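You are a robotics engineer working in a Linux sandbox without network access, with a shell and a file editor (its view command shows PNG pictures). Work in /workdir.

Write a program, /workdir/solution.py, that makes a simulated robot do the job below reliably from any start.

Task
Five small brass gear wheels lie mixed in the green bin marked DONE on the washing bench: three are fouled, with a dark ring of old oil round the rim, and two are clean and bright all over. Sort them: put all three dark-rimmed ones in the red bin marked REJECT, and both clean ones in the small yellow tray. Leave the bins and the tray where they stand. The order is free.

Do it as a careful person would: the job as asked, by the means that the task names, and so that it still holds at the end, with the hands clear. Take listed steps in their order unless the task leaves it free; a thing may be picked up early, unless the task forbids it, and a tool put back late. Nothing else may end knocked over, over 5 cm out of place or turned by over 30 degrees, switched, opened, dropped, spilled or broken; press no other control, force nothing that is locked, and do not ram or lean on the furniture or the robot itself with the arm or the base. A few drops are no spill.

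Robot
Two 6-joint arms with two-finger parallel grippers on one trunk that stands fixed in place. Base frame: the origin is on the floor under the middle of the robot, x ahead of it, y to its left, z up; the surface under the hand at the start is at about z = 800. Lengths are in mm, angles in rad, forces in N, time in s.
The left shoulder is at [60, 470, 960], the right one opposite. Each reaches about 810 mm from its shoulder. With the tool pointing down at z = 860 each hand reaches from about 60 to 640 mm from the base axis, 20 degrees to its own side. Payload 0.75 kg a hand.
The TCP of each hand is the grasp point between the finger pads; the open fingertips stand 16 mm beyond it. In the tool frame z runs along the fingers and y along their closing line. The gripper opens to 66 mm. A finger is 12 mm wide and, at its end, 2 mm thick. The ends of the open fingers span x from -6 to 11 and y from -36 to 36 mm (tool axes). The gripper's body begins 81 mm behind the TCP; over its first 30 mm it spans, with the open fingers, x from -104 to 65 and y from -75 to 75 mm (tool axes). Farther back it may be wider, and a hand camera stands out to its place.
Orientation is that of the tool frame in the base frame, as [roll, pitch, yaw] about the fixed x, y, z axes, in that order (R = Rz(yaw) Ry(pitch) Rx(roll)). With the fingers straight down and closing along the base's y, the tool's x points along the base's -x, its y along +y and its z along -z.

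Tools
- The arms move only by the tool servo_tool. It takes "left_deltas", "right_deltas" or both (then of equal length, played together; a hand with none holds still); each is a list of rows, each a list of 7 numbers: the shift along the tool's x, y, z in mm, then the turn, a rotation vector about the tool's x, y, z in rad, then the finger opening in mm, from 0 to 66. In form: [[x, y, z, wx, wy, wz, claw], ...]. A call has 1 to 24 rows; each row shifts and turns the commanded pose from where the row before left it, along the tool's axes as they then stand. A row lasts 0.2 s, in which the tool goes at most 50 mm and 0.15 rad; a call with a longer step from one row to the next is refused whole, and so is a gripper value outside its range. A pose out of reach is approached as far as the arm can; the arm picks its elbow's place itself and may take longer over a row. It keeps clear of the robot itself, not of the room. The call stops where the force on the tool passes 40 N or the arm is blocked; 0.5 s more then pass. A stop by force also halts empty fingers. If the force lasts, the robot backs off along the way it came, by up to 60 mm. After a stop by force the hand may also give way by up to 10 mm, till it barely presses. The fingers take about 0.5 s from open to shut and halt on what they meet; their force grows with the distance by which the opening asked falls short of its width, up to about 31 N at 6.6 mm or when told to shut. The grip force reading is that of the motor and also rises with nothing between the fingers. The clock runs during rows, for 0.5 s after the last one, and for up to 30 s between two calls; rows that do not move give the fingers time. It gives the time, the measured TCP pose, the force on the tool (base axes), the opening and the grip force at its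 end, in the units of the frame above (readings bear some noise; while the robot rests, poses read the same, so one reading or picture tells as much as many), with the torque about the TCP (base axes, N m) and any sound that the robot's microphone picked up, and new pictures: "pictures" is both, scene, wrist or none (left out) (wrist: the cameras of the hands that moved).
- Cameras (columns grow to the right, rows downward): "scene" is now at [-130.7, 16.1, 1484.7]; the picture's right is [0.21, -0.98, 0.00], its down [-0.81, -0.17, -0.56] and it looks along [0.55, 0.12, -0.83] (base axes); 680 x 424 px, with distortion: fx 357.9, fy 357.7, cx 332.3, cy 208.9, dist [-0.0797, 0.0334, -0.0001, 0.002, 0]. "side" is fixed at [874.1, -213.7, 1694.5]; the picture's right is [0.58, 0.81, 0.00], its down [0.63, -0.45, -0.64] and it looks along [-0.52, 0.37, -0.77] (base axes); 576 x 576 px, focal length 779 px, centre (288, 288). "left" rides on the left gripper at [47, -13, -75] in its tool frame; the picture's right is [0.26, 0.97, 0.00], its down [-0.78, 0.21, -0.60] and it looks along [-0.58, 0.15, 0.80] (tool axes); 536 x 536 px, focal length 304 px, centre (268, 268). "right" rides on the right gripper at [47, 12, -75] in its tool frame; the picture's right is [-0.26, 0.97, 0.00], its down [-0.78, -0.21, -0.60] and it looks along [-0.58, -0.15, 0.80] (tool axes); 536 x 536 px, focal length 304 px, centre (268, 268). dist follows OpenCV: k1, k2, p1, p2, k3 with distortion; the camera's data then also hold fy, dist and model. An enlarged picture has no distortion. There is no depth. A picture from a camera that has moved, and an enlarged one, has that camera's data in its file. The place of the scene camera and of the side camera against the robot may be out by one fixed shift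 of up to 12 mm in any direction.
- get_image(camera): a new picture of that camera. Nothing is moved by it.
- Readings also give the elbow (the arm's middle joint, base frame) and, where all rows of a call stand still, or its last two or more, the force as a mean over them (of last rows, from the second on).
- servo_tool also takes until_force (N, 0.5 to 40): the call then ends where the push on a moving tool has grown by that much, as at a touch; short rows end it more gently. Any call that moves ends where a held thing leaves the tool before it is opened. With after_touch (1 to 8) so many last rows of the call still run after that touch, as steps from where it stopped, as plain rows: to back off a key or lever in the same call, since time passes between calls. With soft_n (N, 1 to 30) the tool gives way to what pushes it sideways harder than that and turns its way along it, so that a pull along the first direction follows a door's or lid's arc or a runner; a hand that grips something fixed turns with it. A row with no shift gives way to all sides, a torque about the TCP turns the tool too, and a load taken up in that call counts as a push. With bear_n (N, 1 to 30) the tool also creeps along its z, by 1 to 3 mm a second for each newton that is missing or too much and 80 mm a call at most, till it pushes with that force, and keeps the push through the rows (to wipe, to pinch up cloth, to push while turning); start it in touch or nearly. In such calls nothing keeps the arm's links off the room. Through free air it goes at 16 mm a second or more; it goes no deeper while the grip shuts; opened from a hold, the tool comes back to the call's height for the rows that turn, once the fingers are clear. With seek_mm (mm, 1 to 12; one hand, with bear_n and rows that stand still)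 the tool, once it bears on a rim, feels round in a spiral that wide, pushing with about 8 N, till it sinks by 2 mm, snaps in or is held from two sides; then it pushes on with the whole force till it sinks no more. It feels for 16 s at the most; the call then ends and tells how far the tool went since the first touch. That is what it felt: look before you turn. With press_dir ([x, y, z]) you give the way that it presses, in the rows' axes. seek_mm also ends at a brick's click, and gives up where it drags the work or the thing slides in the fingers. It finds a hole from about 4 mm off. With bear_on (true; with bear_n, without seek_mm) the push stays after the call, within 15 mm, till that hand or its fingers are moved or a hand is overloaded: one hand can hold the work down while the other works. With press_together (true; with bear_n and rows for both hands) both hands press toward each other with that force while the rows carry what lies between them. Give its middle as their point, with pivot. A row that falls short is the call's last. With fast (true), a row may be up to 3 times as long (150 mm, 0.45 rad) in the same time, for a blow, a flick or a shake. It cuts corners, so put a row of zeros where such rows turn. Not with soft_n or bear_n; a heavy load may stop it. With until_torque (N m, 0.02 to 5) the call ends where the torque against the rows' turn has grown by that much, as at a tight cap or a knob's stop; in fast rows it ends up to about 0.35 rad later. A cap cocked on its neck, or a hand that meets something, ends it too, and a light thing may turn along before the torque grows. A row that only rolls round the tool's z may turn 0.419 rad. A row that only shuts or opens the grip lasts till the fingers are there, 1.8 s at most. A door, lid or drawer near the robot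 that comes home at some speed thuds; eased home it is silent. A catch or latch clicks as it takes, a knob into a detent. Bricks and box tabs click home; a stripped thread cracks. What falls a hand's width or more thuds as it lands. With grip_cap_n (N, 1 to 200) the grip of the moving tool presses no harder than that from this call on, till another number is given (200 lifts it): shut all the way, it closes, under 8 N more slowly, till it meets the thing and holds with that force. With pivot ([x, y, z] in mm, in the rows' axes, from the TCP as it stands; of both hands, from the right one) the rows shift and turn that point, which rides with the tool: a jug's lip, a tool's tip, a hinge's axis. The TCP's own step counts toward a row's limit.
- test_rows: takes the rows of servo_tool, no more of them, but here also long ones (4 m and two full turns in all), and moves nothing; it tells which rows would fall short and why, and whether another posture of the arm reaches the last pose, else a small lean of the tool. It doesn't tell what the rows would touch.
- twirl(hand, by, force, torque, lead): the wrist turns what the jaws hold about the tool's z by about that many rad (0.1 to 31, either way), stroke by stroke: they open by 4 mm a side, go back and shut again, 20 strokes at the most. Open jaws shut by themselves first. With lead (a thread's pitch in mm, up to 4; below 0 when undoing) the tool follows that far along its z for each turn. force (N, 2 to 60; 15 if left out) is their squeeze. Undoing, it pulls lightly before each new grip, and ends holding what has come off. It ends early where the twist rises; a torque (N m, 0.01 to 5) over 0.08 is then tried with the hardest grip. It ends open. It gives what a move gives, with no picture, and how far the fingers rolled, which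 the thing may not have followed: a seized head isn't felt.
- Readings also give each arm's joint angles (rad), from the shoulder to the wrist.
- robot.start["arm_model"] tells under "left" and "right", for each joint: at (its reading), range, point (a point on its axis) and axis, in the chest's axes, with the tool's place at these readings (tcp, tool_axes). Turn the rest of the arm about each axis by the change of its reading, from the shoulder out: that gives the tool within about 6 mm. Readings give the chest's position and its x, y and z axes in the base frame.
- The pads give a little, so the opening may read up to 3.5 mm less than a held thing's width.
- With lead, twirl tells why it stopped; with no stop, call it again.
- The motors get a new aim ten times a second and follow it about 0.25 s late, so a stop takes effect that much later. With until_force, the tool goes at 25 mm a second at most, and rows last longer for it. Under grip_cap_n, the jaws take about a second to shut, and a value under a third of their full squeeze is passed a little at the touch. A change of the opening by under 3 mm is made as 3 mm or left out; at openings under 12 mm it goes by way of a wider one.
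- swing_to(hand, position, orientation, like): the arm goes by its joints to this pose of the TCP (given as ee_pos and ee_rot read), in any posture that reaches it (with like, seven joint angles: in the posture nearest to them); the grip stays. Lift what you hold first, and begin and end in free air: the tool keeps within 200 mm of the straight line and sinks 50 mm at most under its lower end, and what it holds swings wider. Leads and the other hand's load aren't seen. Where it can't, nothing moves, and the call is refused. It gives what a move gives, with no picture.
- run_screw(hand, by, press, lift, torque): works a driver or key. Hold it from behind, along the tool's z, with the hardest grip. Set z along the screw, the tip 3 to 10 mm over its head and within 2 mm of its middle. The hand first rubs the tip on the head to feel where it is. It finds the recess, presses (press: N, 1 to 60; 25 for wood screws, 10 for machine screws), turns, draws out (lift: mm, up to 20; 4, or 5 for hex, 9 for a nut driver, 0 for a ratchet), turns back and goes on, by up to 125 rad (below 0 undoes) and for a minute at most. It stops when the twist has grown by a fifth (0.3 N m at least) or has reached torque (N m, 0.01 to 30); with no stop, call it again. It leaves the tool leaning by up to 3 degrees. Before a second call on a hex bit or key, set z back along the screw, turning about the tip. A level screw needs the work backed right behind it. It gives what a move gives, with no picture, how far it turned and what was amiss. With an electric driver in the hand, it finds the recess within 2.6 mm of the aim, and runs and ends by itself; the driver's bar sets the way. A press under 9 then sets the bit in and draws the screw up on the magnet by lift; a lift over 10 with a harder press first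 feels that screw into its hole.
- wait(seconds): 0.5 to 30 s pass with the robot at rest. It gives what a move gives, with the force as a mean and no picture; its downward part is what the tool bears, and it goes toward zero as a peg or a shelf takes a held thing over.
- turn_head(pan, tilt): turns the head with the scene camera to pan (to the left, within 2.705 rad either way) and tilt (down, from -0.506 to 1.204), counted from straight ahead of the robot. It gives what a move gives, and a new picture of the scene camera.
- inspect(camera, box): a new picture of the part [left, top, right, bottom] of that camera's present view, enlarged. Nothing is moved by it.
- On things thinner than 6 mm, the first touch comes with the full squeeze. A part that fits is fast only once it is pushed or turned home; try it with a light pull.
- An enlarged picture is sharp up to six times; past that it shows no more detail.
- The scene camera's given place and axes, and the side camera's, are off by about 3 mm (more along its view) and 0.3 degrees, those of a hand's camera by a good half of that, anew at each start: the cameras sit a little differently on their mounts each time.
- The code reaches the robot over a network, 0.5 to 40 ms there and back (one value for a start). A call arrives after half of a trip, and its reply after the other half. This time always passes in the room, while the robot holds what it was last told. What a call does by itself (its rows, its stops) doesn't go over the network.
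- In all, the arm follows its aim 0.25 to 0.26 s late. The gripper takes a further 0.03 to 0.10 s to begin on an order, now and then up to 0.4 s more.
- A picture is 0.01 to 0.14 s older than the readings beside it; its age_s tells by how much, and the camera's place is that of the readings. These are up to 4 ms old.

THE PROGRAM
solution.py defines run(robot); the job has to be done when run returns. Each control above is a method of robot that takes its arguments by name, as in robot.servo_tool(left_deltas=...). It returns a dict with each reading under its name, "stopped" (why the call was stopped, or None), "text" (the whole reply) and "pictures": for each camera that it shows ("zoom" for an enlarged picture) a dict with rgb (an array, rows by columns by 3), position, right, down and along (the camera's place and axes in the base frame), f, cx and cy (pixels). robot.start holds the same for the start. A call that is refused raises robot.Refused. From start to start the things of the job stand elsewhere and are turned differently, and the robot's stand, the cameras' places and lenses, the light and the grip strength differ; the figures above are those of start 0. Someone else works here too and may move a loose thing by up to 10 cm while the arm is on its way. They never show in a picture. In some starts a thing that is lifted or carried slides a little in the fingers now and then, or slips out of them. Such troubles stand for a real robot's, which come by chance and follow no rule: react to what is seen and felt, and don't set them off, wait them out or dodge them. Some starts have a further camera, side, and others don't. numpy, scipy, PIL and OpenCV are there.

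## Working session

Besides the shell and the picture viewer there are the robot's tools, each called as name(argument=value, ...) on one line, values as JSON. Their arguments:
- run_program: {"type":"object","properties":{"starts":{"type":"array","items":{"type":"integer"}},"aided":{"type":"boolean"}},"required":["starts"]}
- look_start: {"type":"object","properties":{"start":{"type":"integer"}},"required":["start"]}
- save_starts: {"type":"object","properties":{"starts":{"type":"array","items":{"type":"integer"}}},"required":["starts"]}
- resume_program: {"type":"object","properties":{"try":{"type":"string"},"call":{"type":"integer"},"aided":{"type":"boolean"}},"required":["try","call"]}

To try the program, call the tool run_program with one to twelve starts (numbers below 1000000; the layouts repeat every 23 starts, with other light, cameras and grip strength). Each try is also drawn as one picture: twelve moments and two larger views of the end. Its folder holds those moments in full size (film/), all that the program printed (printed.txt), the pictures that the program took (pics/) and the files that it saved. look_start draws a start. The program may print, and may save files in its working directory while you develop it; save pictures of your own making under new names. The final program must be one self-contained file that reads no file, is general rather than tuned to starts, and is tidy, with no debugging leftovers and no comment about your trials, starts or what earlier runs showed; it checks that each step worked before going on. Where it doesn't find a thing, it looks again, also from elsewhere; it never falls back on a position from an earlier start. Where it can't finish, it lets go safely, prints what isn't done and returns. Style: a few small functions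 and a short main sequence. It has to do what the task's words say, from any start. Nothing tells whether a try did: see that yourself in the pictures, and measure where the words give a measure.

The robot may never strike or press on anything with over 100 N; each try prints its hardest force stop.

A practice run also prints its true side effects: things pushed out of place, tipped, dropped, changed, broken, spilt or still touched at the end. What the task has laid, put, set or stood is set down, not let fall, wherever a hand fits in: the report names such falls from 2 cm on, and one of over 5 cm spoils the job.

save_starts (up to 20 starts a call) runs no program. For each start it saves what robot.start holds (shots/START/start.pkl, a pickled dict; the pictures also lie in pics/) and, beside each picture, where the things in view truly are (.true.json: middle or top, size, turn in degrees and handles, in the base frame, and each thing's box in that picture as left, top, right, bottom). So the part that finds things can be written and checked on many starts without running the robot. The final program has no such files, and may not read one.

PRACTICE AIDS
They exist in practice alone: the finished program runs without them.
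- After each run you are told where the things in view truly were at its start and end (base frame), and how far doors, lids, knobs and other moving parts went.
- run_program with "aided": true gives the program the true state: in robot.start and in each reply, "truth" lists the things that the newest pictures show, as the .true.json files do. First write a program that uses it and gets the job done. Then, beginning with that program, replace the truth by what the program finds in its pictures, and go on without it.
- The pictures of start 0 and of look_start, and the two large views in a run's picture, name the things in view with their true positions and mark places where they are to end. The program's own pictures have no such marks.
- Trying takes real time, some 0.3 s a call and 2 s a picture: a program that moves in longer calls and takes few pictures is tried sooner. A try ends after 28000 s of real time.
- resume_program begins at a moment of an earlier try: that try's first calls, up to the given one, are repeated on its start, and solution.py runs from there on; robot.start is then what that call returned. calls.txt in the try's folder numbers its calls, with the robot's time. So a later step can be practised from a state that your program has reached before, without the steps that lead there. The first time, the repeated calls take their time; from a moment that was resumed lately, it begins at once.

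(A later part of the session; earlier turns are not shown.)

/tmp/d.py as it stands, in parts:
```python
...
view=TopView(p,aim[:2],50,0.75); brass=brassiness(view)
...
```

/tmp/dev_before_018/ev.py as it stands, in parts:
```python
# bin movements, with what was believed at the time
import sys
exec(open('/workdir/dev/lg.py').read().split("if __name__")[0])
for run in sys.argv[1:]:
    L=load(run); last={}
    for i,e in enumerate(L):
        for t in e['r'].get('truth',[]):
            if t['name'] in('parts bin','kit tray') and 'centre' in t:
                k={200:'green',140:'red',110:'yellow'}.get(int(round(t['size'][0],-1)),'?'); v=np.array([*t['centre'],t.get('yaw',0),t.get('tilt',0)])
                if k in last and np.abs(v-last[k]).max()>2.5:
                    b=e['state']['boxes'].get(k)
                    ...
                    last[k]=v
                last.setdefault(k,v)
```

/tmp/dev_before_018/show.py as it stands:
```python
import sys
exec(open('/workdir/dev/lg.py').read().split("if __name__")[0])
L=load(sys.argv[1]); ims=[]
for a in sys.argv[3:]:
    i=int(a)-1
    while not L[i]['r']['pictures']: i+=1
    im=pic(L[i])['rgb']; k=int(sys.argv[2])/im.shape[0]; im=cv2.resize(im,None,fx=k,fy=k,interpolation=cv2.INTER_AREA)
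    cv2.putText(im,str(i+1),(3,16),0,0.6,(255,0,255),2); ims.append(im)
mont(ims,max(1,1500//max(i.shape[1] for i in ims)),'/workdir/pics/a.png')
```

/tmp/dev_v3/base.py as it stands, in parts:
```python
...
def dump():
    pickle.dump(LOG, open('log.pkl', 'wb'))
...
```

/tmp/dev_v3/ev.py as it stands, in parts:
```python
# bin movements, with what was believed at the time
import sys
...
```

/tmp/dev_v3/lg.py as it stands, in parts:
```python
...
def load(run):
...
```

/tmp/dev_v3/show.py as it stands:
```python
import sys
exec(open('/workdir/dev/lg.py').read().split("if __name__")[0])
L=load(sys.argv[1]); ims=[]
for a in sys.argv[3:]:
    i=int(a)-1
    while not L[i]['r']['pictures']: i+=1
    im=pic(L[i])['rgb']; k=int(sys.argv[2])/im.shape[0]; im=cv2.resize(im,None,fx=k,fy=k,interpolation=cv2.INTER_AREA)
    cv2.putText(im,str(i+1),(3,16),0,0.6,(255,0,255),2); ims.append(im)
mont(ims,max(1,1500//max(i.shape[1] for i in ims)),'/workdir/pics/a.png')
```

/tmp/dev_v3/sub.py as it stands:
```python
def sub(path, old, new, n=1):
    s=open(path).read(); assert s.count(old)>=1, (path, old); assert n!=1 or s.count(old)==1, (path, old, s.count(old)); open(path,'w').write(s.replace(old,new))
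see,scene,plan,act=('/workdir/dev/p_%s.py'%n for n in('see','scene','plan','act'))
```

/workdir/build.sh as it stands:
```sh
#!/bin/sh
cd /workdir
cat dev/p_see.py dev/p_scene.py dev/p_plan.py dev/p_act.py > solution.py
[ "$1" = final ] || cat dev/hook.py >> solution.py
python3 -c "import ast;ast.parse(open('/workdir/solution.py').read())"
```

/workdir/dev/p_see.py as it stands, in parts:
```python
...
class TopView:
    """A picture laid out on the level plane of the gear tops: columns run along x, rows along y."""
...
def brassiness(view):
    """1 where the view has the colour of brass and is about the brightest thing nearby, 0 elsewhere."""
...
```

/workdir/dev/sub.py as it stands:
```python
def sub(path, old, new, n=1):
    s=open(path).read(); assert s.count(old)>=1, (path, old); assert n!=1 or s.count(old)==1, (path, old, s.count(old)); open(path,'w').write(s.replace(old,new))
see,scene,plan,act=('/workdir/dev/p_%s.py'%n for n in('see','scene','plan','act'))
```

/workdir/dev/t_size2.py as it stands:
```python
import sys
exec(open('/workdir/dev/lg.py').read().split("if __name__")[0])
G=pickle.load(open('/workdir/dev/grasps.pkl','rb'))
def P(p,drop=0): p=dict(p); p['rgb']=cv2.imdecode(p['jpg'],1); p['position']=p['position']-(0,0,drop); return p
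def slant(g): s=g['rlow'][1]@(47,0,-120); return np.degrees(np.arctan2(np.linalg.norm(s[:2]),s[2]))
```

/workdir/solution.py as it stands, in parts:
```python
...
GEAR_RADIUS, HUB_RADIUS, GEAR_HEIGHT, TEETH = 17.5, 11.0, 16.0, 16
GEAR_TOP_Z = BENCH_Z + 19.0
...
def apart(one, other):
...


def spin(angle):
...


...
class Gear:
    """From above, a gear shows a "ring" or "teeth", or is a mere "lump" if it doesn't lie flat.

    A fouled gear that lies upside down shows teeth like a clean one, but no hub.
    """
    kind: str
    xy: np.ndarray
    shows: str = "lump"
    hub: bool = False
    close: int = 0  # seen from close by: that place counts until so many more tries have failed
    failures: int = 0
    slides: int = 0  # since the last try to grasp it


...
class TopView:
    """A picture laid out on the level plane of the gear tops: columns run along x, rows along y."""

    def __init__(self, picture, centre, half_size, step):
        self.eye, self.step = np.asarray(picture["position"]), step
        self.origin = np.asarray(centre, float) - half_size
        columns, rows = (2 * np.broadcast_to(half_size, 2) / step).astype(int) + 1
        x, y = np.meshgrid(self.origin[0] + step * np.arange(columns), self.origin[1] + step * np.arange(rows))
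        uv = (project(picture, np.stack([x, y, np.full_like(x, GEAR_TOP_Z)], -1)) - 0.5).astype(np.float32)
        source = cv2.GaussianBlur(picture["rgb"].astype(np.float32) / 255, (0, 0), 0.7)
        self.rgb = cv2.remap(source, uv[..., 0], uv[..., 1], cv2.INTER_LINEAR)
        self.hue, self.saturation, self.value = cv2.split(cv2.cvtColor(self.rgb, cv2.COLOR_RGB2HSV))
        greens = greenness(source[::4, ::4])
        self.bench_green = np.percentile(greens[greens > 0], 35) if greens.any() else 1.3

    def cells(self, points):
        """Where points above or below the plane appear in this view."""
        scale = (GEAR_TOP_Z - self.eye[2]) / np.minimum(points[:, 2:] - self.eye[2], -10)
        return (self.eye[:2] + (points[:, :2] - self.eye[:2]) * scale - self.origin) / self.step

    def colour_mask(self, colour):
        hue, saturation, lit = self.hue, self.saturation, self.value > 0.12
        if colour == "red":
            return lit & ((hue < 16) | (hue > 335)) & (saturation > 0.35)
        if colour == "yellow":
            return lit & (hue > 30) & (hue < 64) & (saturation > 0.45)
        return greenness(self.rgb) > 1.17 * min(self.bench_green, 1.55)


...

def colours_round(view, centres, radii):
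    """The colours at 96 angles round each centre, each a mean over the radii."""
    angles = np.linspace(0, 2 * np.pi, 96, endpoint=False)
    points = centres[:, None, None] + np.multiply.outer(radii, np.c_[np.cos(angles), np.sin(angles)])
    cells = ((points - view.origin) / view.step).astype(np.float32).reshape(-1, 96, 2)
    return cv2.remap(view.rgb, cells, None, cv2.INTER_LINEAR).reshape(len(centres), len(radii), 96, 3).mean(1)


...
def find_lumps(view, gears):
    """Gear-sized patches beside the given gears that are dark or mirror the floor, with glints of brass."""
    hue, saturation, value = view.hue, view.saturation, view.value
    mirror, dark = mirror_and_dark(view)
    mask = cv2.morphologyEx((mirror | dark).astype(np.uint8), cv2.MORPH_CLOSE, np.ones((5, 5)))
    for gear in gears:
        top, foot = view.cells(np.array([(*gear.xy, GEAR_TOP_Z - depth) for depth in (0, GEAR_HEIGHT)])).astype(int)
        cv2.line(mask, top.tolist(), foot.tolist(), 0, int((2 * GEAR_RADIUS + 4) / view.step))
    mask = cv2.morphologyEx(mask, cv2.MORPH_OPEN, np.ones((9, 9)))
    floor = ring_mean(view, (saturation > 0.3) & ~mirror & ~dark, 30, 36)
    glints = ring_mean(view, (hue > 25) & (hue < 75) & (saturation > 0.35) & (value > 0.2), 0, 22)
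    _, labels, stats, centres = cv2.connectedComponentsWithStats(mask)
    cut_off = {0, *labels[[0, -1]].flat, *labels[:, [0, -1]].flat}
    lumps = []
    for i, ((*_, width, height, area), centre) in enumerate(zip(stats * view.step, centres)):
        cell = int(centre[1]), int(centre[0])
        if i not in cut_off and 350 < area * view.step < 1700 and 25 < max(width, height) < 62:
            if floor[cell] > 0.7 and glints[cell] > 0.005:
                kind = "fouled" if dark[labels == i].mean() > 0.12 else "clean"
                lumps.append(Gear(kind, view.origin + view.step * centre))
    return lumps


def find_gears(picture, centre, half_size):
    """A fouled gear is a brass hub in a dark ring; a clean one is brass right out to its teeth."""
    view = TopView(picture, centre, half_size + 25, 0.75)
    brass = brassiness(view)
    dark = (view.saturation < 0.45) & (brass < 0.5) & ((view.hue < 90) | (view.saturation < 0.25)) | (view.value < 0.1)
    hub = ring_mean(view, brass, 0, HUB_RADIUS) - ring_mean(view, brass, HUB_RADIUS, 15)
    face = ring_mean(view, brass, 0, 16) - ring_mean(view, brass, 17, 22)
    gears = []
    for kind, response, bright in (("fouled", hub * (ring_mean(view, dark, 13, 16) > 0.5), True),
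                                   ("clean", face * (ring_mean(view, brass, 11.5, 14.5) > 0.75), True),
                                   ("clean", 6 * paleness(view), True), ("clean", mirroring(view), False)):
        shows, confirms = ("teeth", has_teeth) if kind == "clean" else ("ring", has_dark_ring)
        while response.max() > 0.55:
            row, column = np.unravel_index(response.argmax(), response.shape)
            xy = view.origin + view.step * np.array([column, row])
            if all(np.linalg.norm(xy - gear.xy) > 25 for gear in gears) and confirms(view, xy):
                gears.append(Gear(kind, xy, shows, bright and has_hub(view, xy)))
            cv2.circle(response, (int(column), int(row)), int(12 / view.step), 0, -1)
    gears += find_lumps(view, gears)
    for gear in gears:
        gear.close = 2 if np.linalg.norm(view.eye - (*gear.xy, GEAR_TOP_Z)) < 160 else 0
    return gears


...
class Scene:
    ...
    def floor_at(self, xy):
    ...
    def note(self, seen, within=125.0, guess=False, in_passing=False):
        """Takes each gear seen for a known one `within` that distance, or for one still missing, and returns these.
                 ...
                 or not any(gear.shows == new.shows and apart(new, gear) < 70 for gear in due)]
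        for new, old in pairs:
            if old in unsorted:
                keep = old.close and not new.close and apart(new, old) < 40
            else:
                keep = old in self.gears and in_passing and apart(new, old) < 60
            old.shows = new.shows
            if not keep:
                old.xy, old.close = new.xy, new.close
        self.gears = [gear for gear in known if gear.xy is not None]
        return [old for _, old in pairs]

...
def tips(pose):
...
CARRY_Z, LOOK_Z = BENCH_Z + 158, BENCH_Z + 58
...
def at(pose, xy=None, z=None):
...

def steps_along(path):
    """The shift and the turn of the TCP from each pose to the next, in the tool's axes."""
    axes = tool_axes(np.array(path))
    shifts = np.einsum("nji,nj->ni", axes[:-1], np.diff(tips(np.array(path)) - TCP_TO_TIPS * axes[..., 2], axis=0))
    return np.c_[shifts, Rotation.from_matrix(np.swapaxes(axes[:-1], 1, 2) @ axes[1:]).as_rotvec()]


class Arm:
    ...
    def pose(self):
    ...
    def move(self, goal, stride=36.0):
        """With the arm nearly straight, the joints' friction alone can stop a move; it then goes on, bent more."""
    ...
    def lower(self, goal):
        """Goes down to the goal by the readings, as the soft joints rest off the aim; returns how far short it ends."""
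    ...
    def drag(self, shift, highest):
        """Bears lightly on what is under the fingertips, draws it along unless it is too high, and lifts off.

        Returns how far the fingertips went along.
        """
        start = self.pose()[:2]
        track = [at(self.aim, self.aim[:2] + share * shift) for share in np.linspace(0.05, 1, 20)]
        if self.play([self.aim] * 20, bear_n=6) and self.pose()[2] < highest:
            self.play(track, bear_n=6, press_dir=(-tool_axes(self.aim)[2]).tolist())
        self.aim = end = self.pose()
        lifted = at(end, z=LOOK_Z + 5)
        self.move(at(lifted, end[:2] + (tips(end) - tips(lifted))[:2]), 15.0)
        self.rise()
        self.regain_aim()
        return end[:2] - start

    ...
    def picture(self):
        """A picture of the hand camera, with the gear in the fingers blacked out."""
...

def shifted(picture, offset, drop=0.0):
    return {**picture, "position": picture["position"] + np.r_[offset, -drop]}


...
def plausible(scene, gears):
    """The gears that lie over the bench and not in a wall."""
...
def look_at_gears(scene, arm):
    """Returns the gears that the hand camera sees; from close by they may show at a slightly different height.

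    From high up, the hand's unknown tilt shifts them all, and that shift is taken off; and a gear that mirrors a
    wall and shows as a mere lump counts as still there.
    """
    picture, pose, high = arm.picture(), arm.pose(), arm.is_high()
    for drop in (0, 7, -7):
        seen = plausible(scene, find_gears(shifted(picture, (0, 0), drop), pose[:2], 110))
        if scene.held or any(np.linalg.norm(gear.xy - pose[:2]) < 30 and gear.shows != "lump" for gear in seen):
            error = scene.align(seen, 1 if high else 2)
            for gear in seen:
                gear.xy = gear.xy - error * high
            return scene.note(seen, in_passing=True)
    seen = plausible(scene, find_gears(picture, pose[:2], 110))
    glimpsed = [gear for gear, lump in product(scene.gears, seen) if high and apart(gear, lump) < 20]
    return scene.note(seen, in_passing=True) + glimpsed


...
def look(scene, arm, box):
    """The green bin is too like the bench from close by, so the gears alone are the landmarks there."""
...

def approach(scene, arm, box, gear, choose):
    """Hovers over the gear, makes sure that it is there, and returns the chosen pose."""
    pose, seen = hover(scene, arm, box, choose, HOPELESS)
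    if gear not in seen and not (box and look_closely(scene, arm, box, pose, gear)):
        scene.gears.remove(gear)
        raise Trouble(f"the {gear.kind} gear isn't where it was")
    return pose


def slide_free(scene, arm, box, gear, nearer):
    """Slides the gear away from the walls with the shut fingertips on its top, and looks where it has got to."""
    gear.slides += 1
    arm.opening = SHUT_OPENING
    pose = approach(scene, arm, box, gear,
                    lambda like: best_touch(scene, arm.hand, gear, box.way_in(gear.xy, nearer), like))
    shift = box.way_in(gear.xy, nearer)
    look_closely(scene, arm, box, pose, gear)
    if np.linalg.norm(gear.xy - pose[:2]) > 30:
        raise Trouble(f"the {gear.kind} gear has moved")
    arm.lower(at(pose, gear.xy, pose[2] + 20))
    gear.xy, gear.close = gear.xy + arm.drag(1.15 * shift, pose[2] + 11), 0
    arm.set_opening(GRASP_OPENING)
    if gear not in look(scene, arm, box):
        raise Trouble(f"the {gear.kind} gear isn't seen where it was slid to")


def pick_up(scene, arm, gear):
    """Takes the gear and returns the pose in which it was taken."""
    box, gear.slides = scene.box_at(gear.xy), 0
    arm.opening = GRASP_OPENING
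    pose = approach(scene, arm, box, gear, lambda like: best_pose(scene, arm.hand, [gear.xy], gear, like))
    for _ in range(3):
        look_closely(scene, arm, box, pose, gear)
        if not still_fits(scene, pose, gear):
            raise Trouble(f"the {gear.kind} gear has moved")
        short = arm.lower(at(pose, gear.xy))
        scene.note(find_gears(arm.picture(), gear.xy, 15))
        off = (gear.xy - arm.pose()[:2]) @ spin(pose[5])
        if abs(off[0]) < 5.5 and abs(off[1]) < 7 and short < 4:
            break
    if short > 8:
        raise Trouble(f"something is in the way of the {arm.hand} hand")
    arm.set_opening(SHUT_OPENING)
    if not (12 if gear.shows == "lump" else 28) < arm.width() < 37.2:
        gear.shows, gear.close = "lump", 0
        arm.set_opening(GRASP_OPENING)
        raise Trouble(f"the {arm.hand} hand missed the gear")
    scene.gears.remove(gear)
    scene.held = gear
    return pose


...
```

View /workdir/pics/a.png

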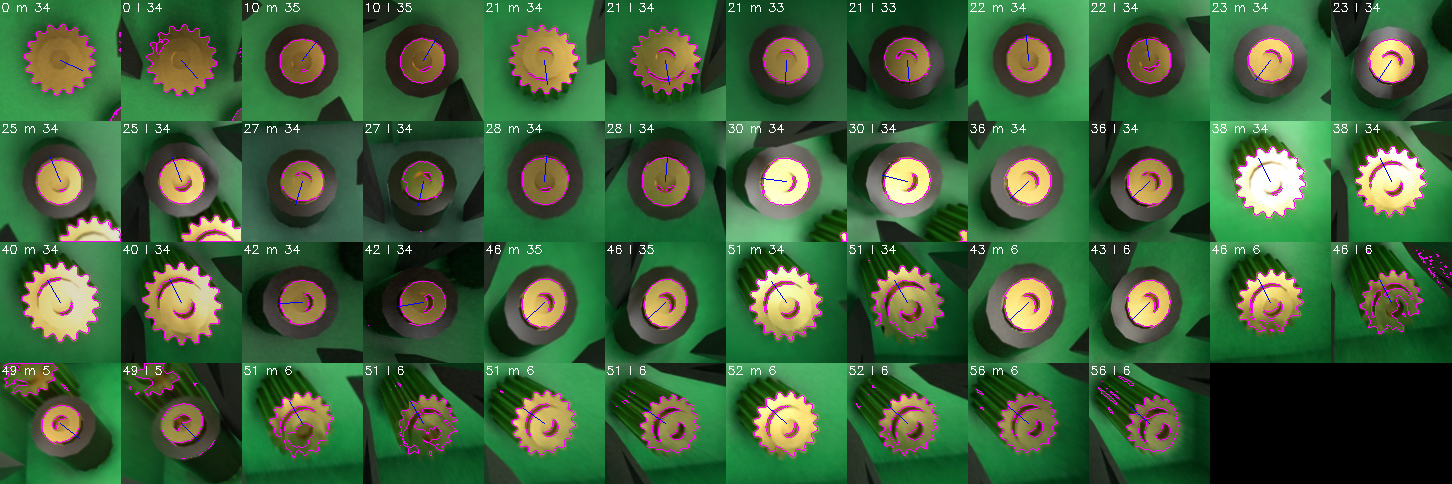

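```bash
cd /workdir; cat >> dev/t_size2.py <<'E'
def radius(view,xy,shows):
    across=np.arctan2(*(xy-view.eye[:2])[::-1])+np.pi/2
    ang=np.add.outer((across,across+np.pi),np.linspace(-0.59,0.59,36)).ravel()
    inner,outer=(11,22) if shows=='teeth' else (7,15)
    radii=np.linspace(inner,outer,40)
    cells=((xy+np.multiply.outer(radii,np.c_[np.cos(ang),np.sin(ang)])-view.origin)/view.step).astype(np.float32)
    b=cv2.remap(brassiness(view).astype(np.float32),cells,None,cv2.INTER_LINEAR)
    return inner+(outer-inner)*b.mean(), b[:3].mean(), b[-3:].mean()
E
python3 - <<'E'
exec(open('/workdir/dev/t_size2.py').read())
rows=[]
for g in G:
  d=dict(id=g['id'],w=g['w'],slip=g['slip'],slant=slant(g),hand=g['hand'],tcp=g['rlow'][0],R=g['rlow'][1],true=g['true'])
  for k in('mid','low'):
    if not g[k+'gear']: continue
    xy,sh,drop,_=g[k+'gear']; v=TopView(P(g[k],drop),xy,45,0.75); d[k]=(sh,*radius(v,xy,sh),v.eye,xy,drop)
  rows.append(d)
pickle.dump(rows,open('/workdir/dev/sizes.pkl','wb'))
for sh in('teeth','ring'):
  for k in('mid','low'):
    a=np.array([d[k][1:4] for d in rows if k in d and d[k][0]==sh and d[k][6]==0]); print(sh,k,len(a),'r',np.percentile(a[:,0],[1,5,25,50,75,95,99]).round(2).tolist(),'in',np.percentile(a[:,1],[1,5,25]).round(2).tolist(),'out',np.percentile(a[:,2],[75,95,99]).round(2).tolist())
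E
python3 - <<'E'
import pickle,numpy as np
np.set_printoptions(precision=1,suppress=True,linewidth=200)
rows=pickle.load(open('/workdir/dev/sizes.pkl','rb'))
N={'teeth':15.9,'ring':11.0}
def est(m):
    sh,r,i,o,eye,xy,drop=m; k=N[sh]/r; p=eye+(np.r_[xy,819]-eye)*k; return p+(0,0,drop)
both=[d for d in rows if 'mid' in d and 'low' in d]
for sh in N:
    a=np.array([np.r_[est(d['mid'])[2]-819,est(d['low'])[2]-819,min(d['mid'][2],d['low'][2]),max(d['mid'][3],d['low'][3])] for d in both if d['low'][0]==sh])
    ok=(a[:,2]>0.9)&(a[:,3]<0.1); print(sh,len(a),ok.sum(),'dz mid',np.percentile(a[ok,0],[2,16,50,84,98]),'low',np.percentile(a[ok,1],[2,16,50,84,98]),'diff',np.percentile(a[ok,0]-a[ok,1],[0,2,16,50,84,98,100]))
print('misses / narrow / others: gear middle in the tool frame')
for name,f in(('miss',lambda d:d['w']<28),('narrow',lambda d:28<=d['w']<33)):
  for d in rows:
    if f(d) and 'low' in d:
        p=est(d['low']); q=np.r_[d['low'][5],819]; print(name,d['id'],d['low'][0],'sl %.0f'%d['slant'],'size',(p-(0,0,7)-d['tcp'])@d['R'],'plane',(q-(0,0,7)-d['tcp'])@d['R'],'dz %.0f %.0f'%(est(d['mid'])[2]-819 if 'mid' in d else 99,p[2]-819),np.round(d['low'][2:4],1),d['slip'])
a=np.array([(est(d['low'])-(0,0,7)-d['tcp'])@d['R'] for d in rows if 'low' in d and d['w']>=33]); print(np.percentile(a,[1,5,25,50,75,95,99],axis=0).T)
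E
```

```text
teeth mid 199 r [13.82, 15.29, 16.12, 16.61, 16.98, 17.56, 17.91] in [0.69, 0.94, 1.0] out [0.0, 0.0, 0.0]
teeth low 187 r [12.99, 13.86, 15.47, 16.13, 16.66, 17.54, 18.23] in [0.51, 0.66, 0.91] out [0.0, 0.0, 0.04]
ring mid 236 r [9.96, 10.62, 11.07, 11.3, 11.49, 11.86, 12.06] in [0.87, 1.0, 1.0] out [0.0, 0.0, 0.0]
ring low 214 r [10.07, 10.35, 10.94, 11.25, 11.58, 11.86, 12.19] in [0.94, 1.0, 1.0] out [0.0, 0.0, 0.0]
teeth 191 146 dz mid [-3.6  1.   5.3  8.6 13.6] low [-5.1 -1.5  1.4  4.8  8. ] diff [0.4 0.5 2.  3.2 4.4 6.9 8.3]
ring 225 223 dz mid [-4.8  0.   3.2  5.9  9.3] low [-6.2 -1.5  1.6  4.3  7.3] diff [-1.3 -0.9  0.5  1.5  2.6  5.2 13. ]
misses / narrow / others: gear middle in the tool frame
miss 016_start106:112 ring sl 44 size [16.4 -6.8  3.5] plane [18.7 -7.2 10.7] dz 9 8 [1. 0.] None
miss 029_start3:223 teeth sl 46 size [-7.  -1.7 18.9] plane [-2.5 -2.4 12.2] dz -4 -4 [1. 0.] None
miss 030_start11:118 ring sl 49 size [-11.8   7.   20. ] plane [-13.2   6.3  11.2] dz -9 -8 [1. 0.] None
miss 031_start217:118 teeth sl 57 size [-6.9 -0.7 21.9] plane [2.2 1.2 7.6] dz -6 -6 [0.9 0. ] None
miss 032_start217:33 teeth sl 52 size [-1.3 -0.3 21. ] plane [ 2.8  0.6 13.8] dz -4 -4 [0.9 0. ] None
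miss 032_start217:65 teeth sl 52 size [-6.1  1.  17.3] plane [0.1 2.1 7.8] dz -2 -5 [1. 0.] None
miss 032_start217:99 teeth sl 51 size [-5.7 -2.3 20.8] plane [ 1.4 -0.6  9.6] dz -8 -6 [0.7 0. ] None
narrow 013_start59:181 ring sl 59 size [ 7.5 -4.4  9.7] plane [17.8 -2.4  4.1] dz 6 2 [1. 0.] None
narrow 013_start60:168 teeth sl 45 size [-3.9  2.2 17.2] plane [-0.9  1.4 12.5] dz 0 -3 [1. 0.] 1
narrow 016_start106:150 teeth sl 41 size [-4.4  1.7 12.1] plane [-3.   1.4 10. ] dz 2 -2 [1. 0.] 9
narrow 017_start132:86 ring sl 33 size [-7.4  1.5 18.6] plane [-4.3  2.  13.7] dz -3 -4 [1. 0.] 10
narrow 017_start155:99 ring sl 31 size [-6.7  2.3 14.5] plane [-3.8  3.  10. ] dz -4 -4 [1. 0.] 1
narrow 018_start155:103 ring sl 40 size [-8.8  0.7 18.4] plane [-3.9  1.8 10.9] dz -6 -5 [1. 0.] None
narrow 019_start43:200 teeth sl 50 size [-4.8  1.8 19.4] plane [ 0.3  0.6 11.6] dz -2 -5 [1. 0.] 9
narrow 019_start60:215 teeth sl 47 size [-2.2  3.2 18.3] plane [ 2.1  1.9 11.2] dz -1 -5 [1. 0.] 9
narrow 021_start210:148 teeth sl 35 size [-4.1 -2.3 14.2] plane [-3.6 -2.4 13.5] dz -0 -1 [1. 0.] None
narrow 029_start3:207 teeth sl 46 size [-5.1 -1.1 17.5] plane [-0.  -2.1  9.7] dz 0 -5 [0.9 0. ] 1
narrow 030_start14:158 teeth sl 44 size [-2.8  1.1 14.4] plane [ 1.8 -0.1  7.4] dz -1 -5 [1. 0.] 9
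narrow 031_start215:126 teeth sl 41 size [ 1.2  0.  10.5] plane [-0.6  0.4 13.3] dz 5 2 [0.9 0. ] 1
narrow 031_start217:135 teeth sl 56 size [-3.8 -1.1 21.3] plane [3.7 0.6 8.9] dz -4 -6 [0.9 0. ] 1
narrow 031_start221:104 ring sl 45 size [13.4 -6.   8.4] plane [10.3 -5.4 14.5] dz 6 4 [1. 0.] None
[[-13.1  -4.9  -1.3   1.    3.3   7.2   9.3]
 [ -5.   -3.8  -1.6   0.1   1.5   3.7   5.7]
 [  2.4   4.2   6.7   8.7  11.7  19.3  30.1]]
```

```bash
cd /workdir; python3 - <<'E'
import pickle,numpy as np,collections
from scipy.spatial.transform import Rotation
np.set_printoptions(precision=1,suppress=True,linewidth=200)
rows=pickle.load(open('/workdir/dev/sizes.pkl','rb'))
N={'teeth':16.4,'ring':11.2}
def est(m):
    sh,r,i,o,eye,xy,drop=m; k=N[sh]/r; p=eye+(np.r_[xy,819]-eye)*k; return p+(0,0,drop)
ok=lambda m:m[2]>0.9 and m[3]<0.1
g=collections.defaultdict(list)
for d in rows:
    if 'mid' in d and ok(d['mid']): g[d['id'].split(':')[0],d['hand']].append(est(d['mid'])[2]-819)
allv=np.concatenate(list(g.values())); print('all',allv.mean().round(1),allv.std().round(1),len(allv))
df=np.concatenate([np.diff(v) for v in g.values()]); print('next-prev',df.std().round(1),np.percentile(np.abs(df),[50,90,99]))
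a=np.array([(est(d['mid'])[2]-819,est(d['low'])[2]-819,d['low'][0]=='ring') for d in rows if 'mid' in d and 'low' in d and ok(d['mid']) and ok(d['low'])])
for r in(0,1): m=a[:,2]==r; print('ring' if r else 'teeth','mid-low',np.percentile(a[m,0]-a[m,1],[0,2,16,50,84,98,100]))
# xy consistency mid -> low, by plane and by size
for name,f in(('plane',lambda m:m[5]),('size',lambda m:est(m)[:2])):
    e=np.array([np.linalg.norm(f(d['mid'])-f(d['low'])) for d in rows if 'mid' in d and 'low' in d and ok(d['mid']) and ok(d['low'])]); print(name,np.percentile(e,[50,84,95,99]))
# against the truth (includes the arm's own xy error)
for name,f in(('plane',lambda m:m[5]),('size',lambda m:est(m)[:2])):
    e=np.array([np.linalg.norm(f(d['mid'])-d['true']['centre'][:2]) for d in rows if 'mid' in d and d['true'] and ok(d['mid'])]); print(name,'vs truth',len(e),np.percentile(e,[50,84,95,99]))
print([ (d['id'],d['mid'][0],round(est(d['mid'])[2]-819),round(est(d['low'])[2]-819) if 'low' in d else None,d['true'] and (d['true'].get('tilt'),d['true']['centre'][2])) for d in rows if 'mid' in d and ok(d['mid']) and abs(est(d['mid'])[2]-819)>8.5])
for sh in N: print(sh,'mid ok',np.mean([ok(d['mid']) for d in rows if 'mid' in d and d['mid'][0]==sh]).round(2))
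# by true floor: tray / bin (804) or bench (800)
for z in(808,811,812):
    v=[est(d['mid'])[2]-819 for d in rows if 'mid' in d and ok(d['mid']) and d['true'] and abs(d['true']['centre'][2]-z)<0.6]; print(z,len(v),np.mean(v) if v else '')
v=[est(d['mid'])[2]-819 for d in rows if 'mid' in d and ok(d['mid']) and d['true'] and (d['true'].get('tilt') or 0)>170]; print('upside down',np.round(v))
E
```

```text
all 1.1 3.6 427
next-prev 3.9 [ 2.   6.3 10.7]
teeth mid-low [-1.3 -0.9  0.7  1.9  3.   5.5  7.1]
ring mid-low [-2.2 -1.7 -0.3  0.8  1.8  4.5 12.5]
plane [ 2.7  4.6  5.7 12.6]
size [2.7 4.8 6.  7.3]
plane vs truth 355 [ 5.9 10.3 13.5 53.7]
size vs truth 355 [ 5.7  9.6 12.  53.1]
[('013_start57:147', 'teeth', 10, 6, (0, 812.0)), ('013_start57:173', 'teeth', 9, 6, (0, 812.0)), ('013_start57:195', 'teeth', 10, 5, (0, 812.0)), ('014_start67:123', 'teeth', 11, 7, (0, 812.0)), ('019_start57:198', 'teeth', 10, 3, (0, 812.0)), ('025_start210:55', 'teeth', 11, 8, (180, 812.0)), ('030_start11:118', 'ring', -10, -9, (0, 812.0))]
teeth mid ok 0.96
ring mid ok 0.98
808 33 -0.2585190913894029
811 0 
812 321 1.1472505352021762
upside down [-6. -4.  2. -5. -8. -1. -7.  4. -3.  3.  4. -3. -4.  5. -1. -4.  8.  8. 11.  1. -2.]
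```

```bash
cd /workdir; python3 - <<'E'
exec(open('/workdir/dev/sub.py').read())
sub(see,'''    hub: bool = False
''','''    hub: bool = False
    top: float = GEAR_TOP_Z  # in the terms of the arm that saw it last
''')
sub(see,'''    """A picture laid out on the level plane of the gear tops: columns run along x, rows along y."""

    def __init__(self, picture, centre, half_size, step):
        self.eye, self.step = np.asarray(picture["position"]), step
''','''    """A picture laid out on the level of the gear tops: columns run along x, rows along y."""

    def __init__(self, picture, centre, half_size, step, level=GEAR_TOP_Z):
        self.eye, self.step, self.level = np.asarray(picture["position"]), step, level
''')
sub(see,'''np.full_like(x, GEAR_TOP_Z)]''','''np.full_like(x, level)]''')
sub(see,'''        """Where points above or below the plane appear in this view."""
        scale = (GEAR_TOP_Z - self.eye[2])''','''        """Where points above or below the level appear in this view."""
        scale = (self.level - self.eye[2])''')
sub(see,'''(*gear.xy, GEAR_TOP_Z - depth)''','''(*gear.xy, view.level - depth)''')
sub(see,'''def colours_round(view, centres, radii):
    """The colours at 96 angles round each centre, each a mean over the radii."""
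    angles = np.linspace(0, 2 * np.pi, 96, endpoint=False)
    points = centres[:, None, None] + np.multiply.outer(radii, np.c_[np.cos(angles), np.sin(angles)])
    cells = ((points - view.origin) / view.step).astype(np.float32).reshape(-1, 96, 2)
    return cv2.remap(view.rgb, cells, None, cv2.INTER_LINEAR).reshape(len(centres), len(radii), 96, 3).mean(1)
''','''def sample_round(view, image, centres, radii, angles):
    """The image's values round the centres, by centre, radius, angle and channel."""
    points = centres[:, None, None] + np.multiply.outer(radii, np.c_[np.cos(angles), np.sin(angles)])
    cells = ((points - view.origin) / view.step).astype(np.float32).reshape(-1, len(angles), 2)
    return cv2.remap(image.astype(np.float32), cells, None, cv2.INTER_LINEAR).reshape(*points.shape[:3], -1)


def colours_round(view, centres, radii):
    """The colours at 96 angles round each centre, each a mean over the radii."""
    return sample_round(view, view.rgb, centres, radii, np.linspace(0, 2 * np.pi, 96, endpoint=False)).mean(1)
''')
sub(see,'''def find_gears(picture, centre, half_size):
    """A fouled gear is a brass hub in a dark ring; a clean one is brass right out to its teeth."""
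    view = TopView(picture, centre, half_size + 25, 0.75)
''','''def gauge(view, brass, gear):
    """Moves the gear along the line of sight to where its brass has the true width, if that shows clearly.

    A hand truly lies some millimetres above or below where it is read, which misleads a slanting look.
    """
    inner, outer, true_radius = (11, 22, 16.4) if gear.shows == "teeth" else (7, 15, 11.2)
    sight = np.r_[gear.xy, view.level] - view.eye
    sideways = np.arctan2(sight[1], sight[0]) + np.add.outer((-np.pi / 2, np.pi / 2), np.linspace(-0.59, 0.59, 36))
    profile = sample_round(view, brass, gear.xy[None], np.linspace(inner, outer, 40), sideways.ravel()).mean((0, 2, 3))
    if profile[:3].mean() > 0.9 and profile[-3:].mean() < 0.1:
        place = view.eye + sight * true_radius / (inner + (outer - inner) * profile.mean())
        gear.xy, gear.top = place[:2], place[2]


def find_gears(picture, centre, half_size, level=GEAR_TOP_Z):
    """A fouled gear is a brass hub in a dark ring; a clean one is brass right out to its teeth."""
    view = TopView(picture, centre, half_size + 25, 0.75, level)
''')
sub(see,'''        gear.close = 2 if np.linalg.norm(view.eye - (*gear.xy, GEAR_TOP_Z)) < 160 else 0
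''','''        if np.linalg.norm(view.eye - (*gear.xy, level)) < 160:
            gear.top, gear.close = level, 2
            if gear.shows != "lump":
                gauge(view, brass, gear)
''')
sub(scene,'''old.xy, old.close = new.xy, new.close''','''old.xy, old.top, old.close = new.xy, new.top, new.close''')
sub(act,'''def steps_along(path):''','''def raised(pose, by):
    """The pose with the fingertips straight above where they were."""
    lifted = at(pose, z=pose[2] + by)
    return at(lifted, pose[:2] + (tips(pose) - tips(lifted))[:2])


def steps_along(path):''')
sub(act,'''        lifted = at(end, z=LOOK_Z + 5)
        self.move(at(lifted, end[:2] + (tips(end) - tips(lifted))[:2]), 15.0)
''','''        self.move(raised(end, LOOK_Z + 5 - end[2]), 15.0)
''')
sub(act,'''def shifted(picture, offset, drop=0.0):
    return {**picture, "position": picture["position"] + np.r_[offset, -drop]}''','''def shifted(picture, offset):
    return {**picture, "position": picture["position"] + np.r_[offset, 0]}''')
sub(act,'''    for drop in (0, 7, -7):
        seen = plausible(scene, find_gears(shifted(picture, (0, 0), drop), pose[:2], 110))''','''    for lift in (0, 7, -7):
        seen = plausible(scene, find_gears(picture, pose[:2], 110, GEAR_TOP_Z + lift))''')
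sub(act,'''def approach(scene, arm, box, gear, choose):''','''def onto(scene, pose, gear):
    """The pose, shifted to the place and the height at which the gear was last seen."""
    return raised(at(pose, gear.xy), np.clip(gear.top - GEAR_HEIGHT - scene.floor_at(gear.xy), -10, 12))


def approach(scene, arm, box, gear, choose):''')
sub(act,'''    arm.lower(at(pose, gear.xy, pose[2] + 20))
''','''    pose = onto(scene, pose, gear)
    arm.lower(at(pose, z=pose[2] + 20))
''')
sub(act,'''        short = arm.lower(at(pose, gear.xy))
        scene.note(find_gears(arm.picture(), gear.xy, 15))
        off = (gear.xy - arm.pose()[:2]) @ spin(pose[5])
''','''        short = arm.lower(onto(scene, pose, gear))
        scene.note(find_gears(arm.picture(), gear.xy, 15, gear.top))
        off = (gear.xy - tips(arm.pose())[:2]) @ spin(pose[5])
''')
E
./build.sh final; awk 'length>120' solution.py; python3 - <<'E'
exec(open('/workdir/dev/t_size2.py').read())
import time; t=time.time(); res=[]
for g in G[::3]:
    tip=g['rlow'][0]+10*g['rlow'][1][:,2]
    if not g['midgear']: continue
    s=[x for x in find_gears(P(g['mid']),tip[:2],30,819+g['midgear'][2]) if np.linalg.norm(x.xy-tip[:2])<30 and x.shows!='lump']
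    if not s: print('lost mid',g['id']); continue
    a=s[0]; s=[x for x in find_gears(P(g['low']),a.xy,15,a.top) if x.shows!='lump' and apart(x,a)<20]
    res.append((a.top,s[0].top if s else np.nan,apart(a,s[0]) if s else np.nan,g['lowgear'] is not None and g['lowgear'][2]==0))
r=np.array(res); print(len(r),'low found',np.isfinite(r[:,1]).mean(),'before',r[:,3].mean(),np.nanpercentile(r[:,:3],[1,16,50,84,99],axis=0).T,time.time()-t)
E
```

```text
147 low found 0.9047619047619048 before 0.8775510204081632 [[811.4 815.8 820.3 823.6 827.3]
 [810.1 815.4 819.6 822.5 825.7]
 [  0.6   1.4   2.9   5.1  10.1]] 18.229482173919678
```

```bash
cd /workdir; ./build.sh; python3 dev/lg.py 031_start217 98 101 | cut -c1-120
```

```text
98 l put_down/rise n9 aim[377. 249. 958.] [ 3. -1. -7.] s425 err[ -6.   2. -10.] F[-2.  1. -9.] 9 w42.2
99 l put_down/set_opening n3 aim[377. 249. 958.] [ 3. -1. -7.] s425 err[-6.  2. -8.] F[-1.  1. -9.] 9 w65.9
100 get_image put_down/look/look_at_box/picture
101 l take_turn/park/travel n11 aim[ 230.  600. 1050.] [0. 0. 0.] s369 err[-3. -3. -6.] F[ -7.  -6. -10.] 13 w65.9
```

resume_program(try="031_start217", call=101, aided=true)

```text
start 217: the program ran to its end; ended at 236 s after 45 calls; force stops 0; side effects: none; picture: runs/033_start217/film.png
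truly, at the start (base frame, mm): oily pinion middle [505.0, 11.0, 812.0], turned 90.0 degrees; inspection reject bin top [435.0, 243.0, 804.0], turned 83.0 degrees; oily pinion middle [455.0, 41.0, 812.0], turned 90.0 degrees; oily pinion middle [555.0, -19.0, 812.0], turned 90.0 degrees; brass pinion middle [455.0, -19.0, 812.0], turned 90.0 degrees; first kit tray top [475.0, -227.0, 803.0], turned 44.0 degrees; brass pinion middle [555.0, 41.0, 812.0], turned 90.0 degrees; parts bin middle [435.0, 243.0, 835.0], turned 83.0 degrees; parts bin middle [505.0, 11.0, 845.0], turned -90.0 degrees; kit tray middle [475.0, -227.0, 820.0], turned 43.0 degrees; wash button middle [742.0, 145.0, 962.0], slid to -0.0 (shut 0.0, open 4.0); ultrasonic cleaner power switch middle [736.0, 30.0, 957.0], turned to 0.0 degrees (shut 0.0, open 90.0)
truly, at the end (base frame, mm): oily pinion middle [493.0, 234.0, 812.0], turned 83.0 degrees; inspection reject bin top [435.0, 243.0, 804.0], turned 83.0 degrees; oily pinion middle [431.0, 243.0, 812.0], turned 95.0 degrees; oily pinion middle [387.0, 243.0, 812.0], turned 119.0 degrees; brass pinion middle [471.0, -251.0, 811.0], turned 51.0 degrees; first kit tray top [465.0, -234.0, 803.0], turned 45.0 degrees; brass pinion middle [441.0, -209.0, 811.0], turned 161.0 degrees
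truly, parts that move: wash button slides from 0 (shut) to 4 (open) mm: -0 at the start, -0 to -0 on the way, -0 at the end; ultrasonic cleaner power switch turns from 0 (shut) to 90 (open) degrees: 0 at the start, 0 to 0 on the way, 0 at the end; washing bench first drawer slides from 0 (shut) to 331 (open) mm: 0 at the start, 0 to 0 on the way, 0 at the end; wash time dial turns from 0 (shut) to 60 (open) degrees: 0 at the start, 0 to 0 on the way, 0 at the end; cleaner lid turns from 0 (shut) to 100 (open) degrees: -0 at the start, -0 to -0 on the way, -0 at the end; drying cabinet door turns from 0 (shut) to 110 (open) degrees: 0 at the start, 0 to 0 on the way, 0 at the end; drying heat dial turns from 0 (shut) to 120 (open) degrees: 0 at the start, 0 to 0 on the way, 0 at the end
6 right clean [543.  38.] -> yellow 
Done: 3 of 3 fouled gears are in the red box.
Done: 2 of 2 clean gears are in the yellow box.
```

```bash
cd /workdir; python3 dev/lg.py 033_start217 7 36 | grep -v "inspect\|turn_head\|get_image" | cut -c1-140; python3 dev/ev.py 033_start217; echo; python3 dev/lg.py 031_start223 106 140 | grep -v "inspect\|turn_head\|get_image" | cut -c1-140; python3 dev/show.py 031_start223 370 111 113 119 121; cp pics/a.png pics/b.png
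```

```text
7 r approach/hover/travel n19 aim[543.  38. 958.] [26. 21. 43.] s531 err[-68. -57. -11.] F[-14. -17.  -4.] 22 w51.0
9 r approach/hover/travel n1 aim[547.  24. 958.] [23. 20. 46.] s538 err[-61. -53. -11.] F[-16. -18.  -4.] 24 w51.0
10 r pick_up/look_closely n7 aim[547.  24. 854.] [23. 20. 46.] s574 err[-17. -16. -13.] F[-20. -20.   2.] 28 w51.0
12 r pick_up/lower n3 aim[565.  42. 854.] [25. 22. 46.] s590 err[-17. -16. -14.] F[-20. -20.   2.] 28 w51.0
13 r pick_up/lower n5 aim[566.  42. 805.] [28. 26. 46.] s590 err[-0.  1.  7.] F[-17. -16.  13.] 27 w50.8
14 r pick_up/lower n3 aim[555.  31. 804.] [25. 22. 46.] s590 err[4. 4. 8.] F[-5. -4.  8.] 10 w51.0
15 r pick_up/lower n1 aim[551.  27. 803.] [23. 21. 46.] s590 err[6. 5. 9.] F[5. 6. 8.] 12 w50.8
17 r pick_up/set_opening n3 aim[551.  27. 803.] [23. 21. 46.] s590 err[2. 6. 8.] F[-3.  0.  9.] 9 w34.9
18 r hover/travel/rise n9 aim[551.  27. 958.] [23. 21. 46.] s540 err[-58. -55. -34.] F[18. 18. -2.] 26 w34.9
19 r put_down/hover/travel n13 aim[ 457. -221.  958.] [ -9.  17. 122.] s514 err[ 22. -40. -22.] F[12.  4. -4.] 13 w34.2
22 r put_down n7 aim[ 454. -213.  858.] [ -9.  16. 120.] s481 err[  7. -13.  -3.] F[5. 2. 5.] 7 w34.2
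24 r put_down/lower n1 aim[ 453. -207.  858.] [ -9.  16. 120.] s482 err[  6. -13.  -5.] F[-4. -3.  4.] 6 w34.2
25 r put_down/lower n5 aim[ 454. -206.  808.] [ -9.  16. 120.] s476 err[ 5. -1.  9.] F[ 4. -0. 18.] 18 w34.2
26 r put_down/lower n1 aim[ 451. -210.  806.] [ -9.  16. 120.] s470 err[9. 2. 8.] F[15.  7. 16.] 23 w33.4
27 r put_down/lower n1 aim[ 447. -213.  806.] [ -9.  16. 120.] s466 err[10.  4.  8.] F[19.  9. 15.] 26 w33.4
28 r put_down/set_opening n3 aim[ 447. -213.  806.] [ -9.  16. 120.] s466 err[10.  3.  9.] F[ 9.  5. 13.] 17 w41.2
29 r put_down/rise n9 aim[ 447. -213.  958.] [ -9.  16. 120.] s508 err[ 18. -40. -22.] F[-3. -1. -9.] 10 w42.2
30 r put_down/set_opening n3 aim[ 447. -213.  958.] [ -9.  16. 120.] s508 err[ 18. -40. -22.] F[-8. -2. -3.] 9 w65.9
32 r take_turn/park/travel n19 aim[ 230. -600. 1050.] [0. 0. 0.] s369 err[ 3.  1. -5.] F[ 4. -2. -4.] 6 w65.9
start217 yellow [-6. -4.  0.  2.  0.] believed off [-4. -4.] -1 | 29 r put_down/rise n9 aim[ 447. -213.  958.] [ -9.  16. 120.] s508 err[ 18. -40. -22.] F[-3. -1. -9.] 10 w42.2

106 r pick_up/set_opening n3 aim[ 501. -240.  812.] [ 12. -16. -55.] s491 err[-0.  1. -0.] F[-5. -3.  1.] 6 w34.5
107 r hover/travel/rise n9 aim[ 501. -240.  958.] [ 12. -16. -55.] s526 err[-31.  34. -22.] F[ 0. -1. -9.] 9 w34.5
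108 r put_down/hover/travel n21 aim[454.  70. 958.] [10. 25. 78.] s542 err[-25. -68.  -5.] F[-11. -13.  -2.] 17 w34.5
111 r put_down/hover/travel n6 aim[373.  59. 958.] [ 3. 15. 45.] s565 err[ -4. -36. -10.] F[ 6. 10.  3.] 12 w34.5
114 r put_down/hover/travel n1 aim[383.  65. 958.] [ 8. 14. 41.] s565 err[-19. -35. -10.] F[1. 1. 1.] 2 w34.5
115 r put_down n7 aim[383.  65. 858.] [ 6. 11. 41.] s580 err[ -3. -11.  -7.] F[-15. -25.  -1.] 29 w34.5
117 r put_down/lower n1 aim[384.  74. 858.] [ 6. 11. 41.] s588 err[ -2. -11.  -7.] F[-17. -27.  -5.] 32 w34.5
118 r put_down/lower n5 aim[383.  74. 812.] [ 6. 11. 41.] s589 err[ 6.  1. 19.] F[ -5. -10.  15.] 19 w34.5
119 r put_down/lower n1 aim[377.  66. 800.] [ 6. 11. 41.] s578 err[11.  9. 31.] F[14. 22. 21.] 34 w34.2
120 r hover/travel/rise n9 aim[377.  66. 958.] [ 8. 14. 41.] s565 err[-17. -34. -28.] F[15. 27.  1.] 31 w34.2
121 r put_down/hover/travel n3 aim[378.  68. 958.] [ 2. 18. 41.] s565 err[ -6. -43. -26.] F[13. 20. -0.] 24 w34.2
124 r put_down n7 aim[385.  67. 858.] [ 8.  9. 43.] s586 err[ -2. -10.  -6.] F[-16. -28.  -3.] 32 w34.2
126 r put_down/lower n1 aim[381.  73. 858.] [ 8.  9. 43.] s589 err[ -3. -10.  -7.] F[-16. -29.  -2.] 33 w34.2
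127 r put_down/lower n5 aim[381.  73. 810.] [ 8.  9. 43.] s590 err[ 4.  2. 20.] F[ 4.  8. 18.] 20 w34.2
128 r put_down/lower n1 aim[377.  64. 798.] [ 8.  9. 43.] s579 err[ 8. 11. 32.] F[13. 24. 21.] 34 w34.2
129 r hover/travel/rise n10 aim[377.  64. 958.] [10. 12. 43.] s565 err[-21. -31. -25.] F[16. 26.  1.] 30 w34.2
130 r put_down/hover/travel n8 aim[ 399. -184.  958.] [ 8.  7. 41.] s434 err[-17. -14. -11.] F[13. 12.  0.] 18 w33.9
133 r put_down n7 aim[ 400. -185.  858.] [ 7.  6. 42.] s418 err[-3. -3.  3.] F[1. 2. 4.] 5 w33.9
135 r put_down/lower n5 aim[ 398. -186.  807.] [ 7.  6. 42.] s411 err[ 4.  1. 10.] F[ 3.  3. 15.] 15 w33.9
136 r put_down/lower n1 aim[ 396. -187.  803.] [ 7.  6. 42.] s408 err[ 6.  2. 13.] F[ 4.  4. 19.] 19 w34.2
137 r put_down/set_opening n3 aim[ 396. -187.  803.] [ 7.  6. 42.] s408 err[ 5.  1. 10.] F[ 1.  1. 14.] 14 w42.0
138 r put_down/rise n9 aim[ 396. -187.  958.] [ 7.  6. 42.] s435 err[-17. -17. -15.] F[-0. -1. -8.] 8 w42.0
139 r put_down/set_opening n3 aim[ 396. -187.  958.] [ 7.  6. 42.] s435 err[-16. -17. -13.] F[ 0. -0. -8.] 9 w66.1
```

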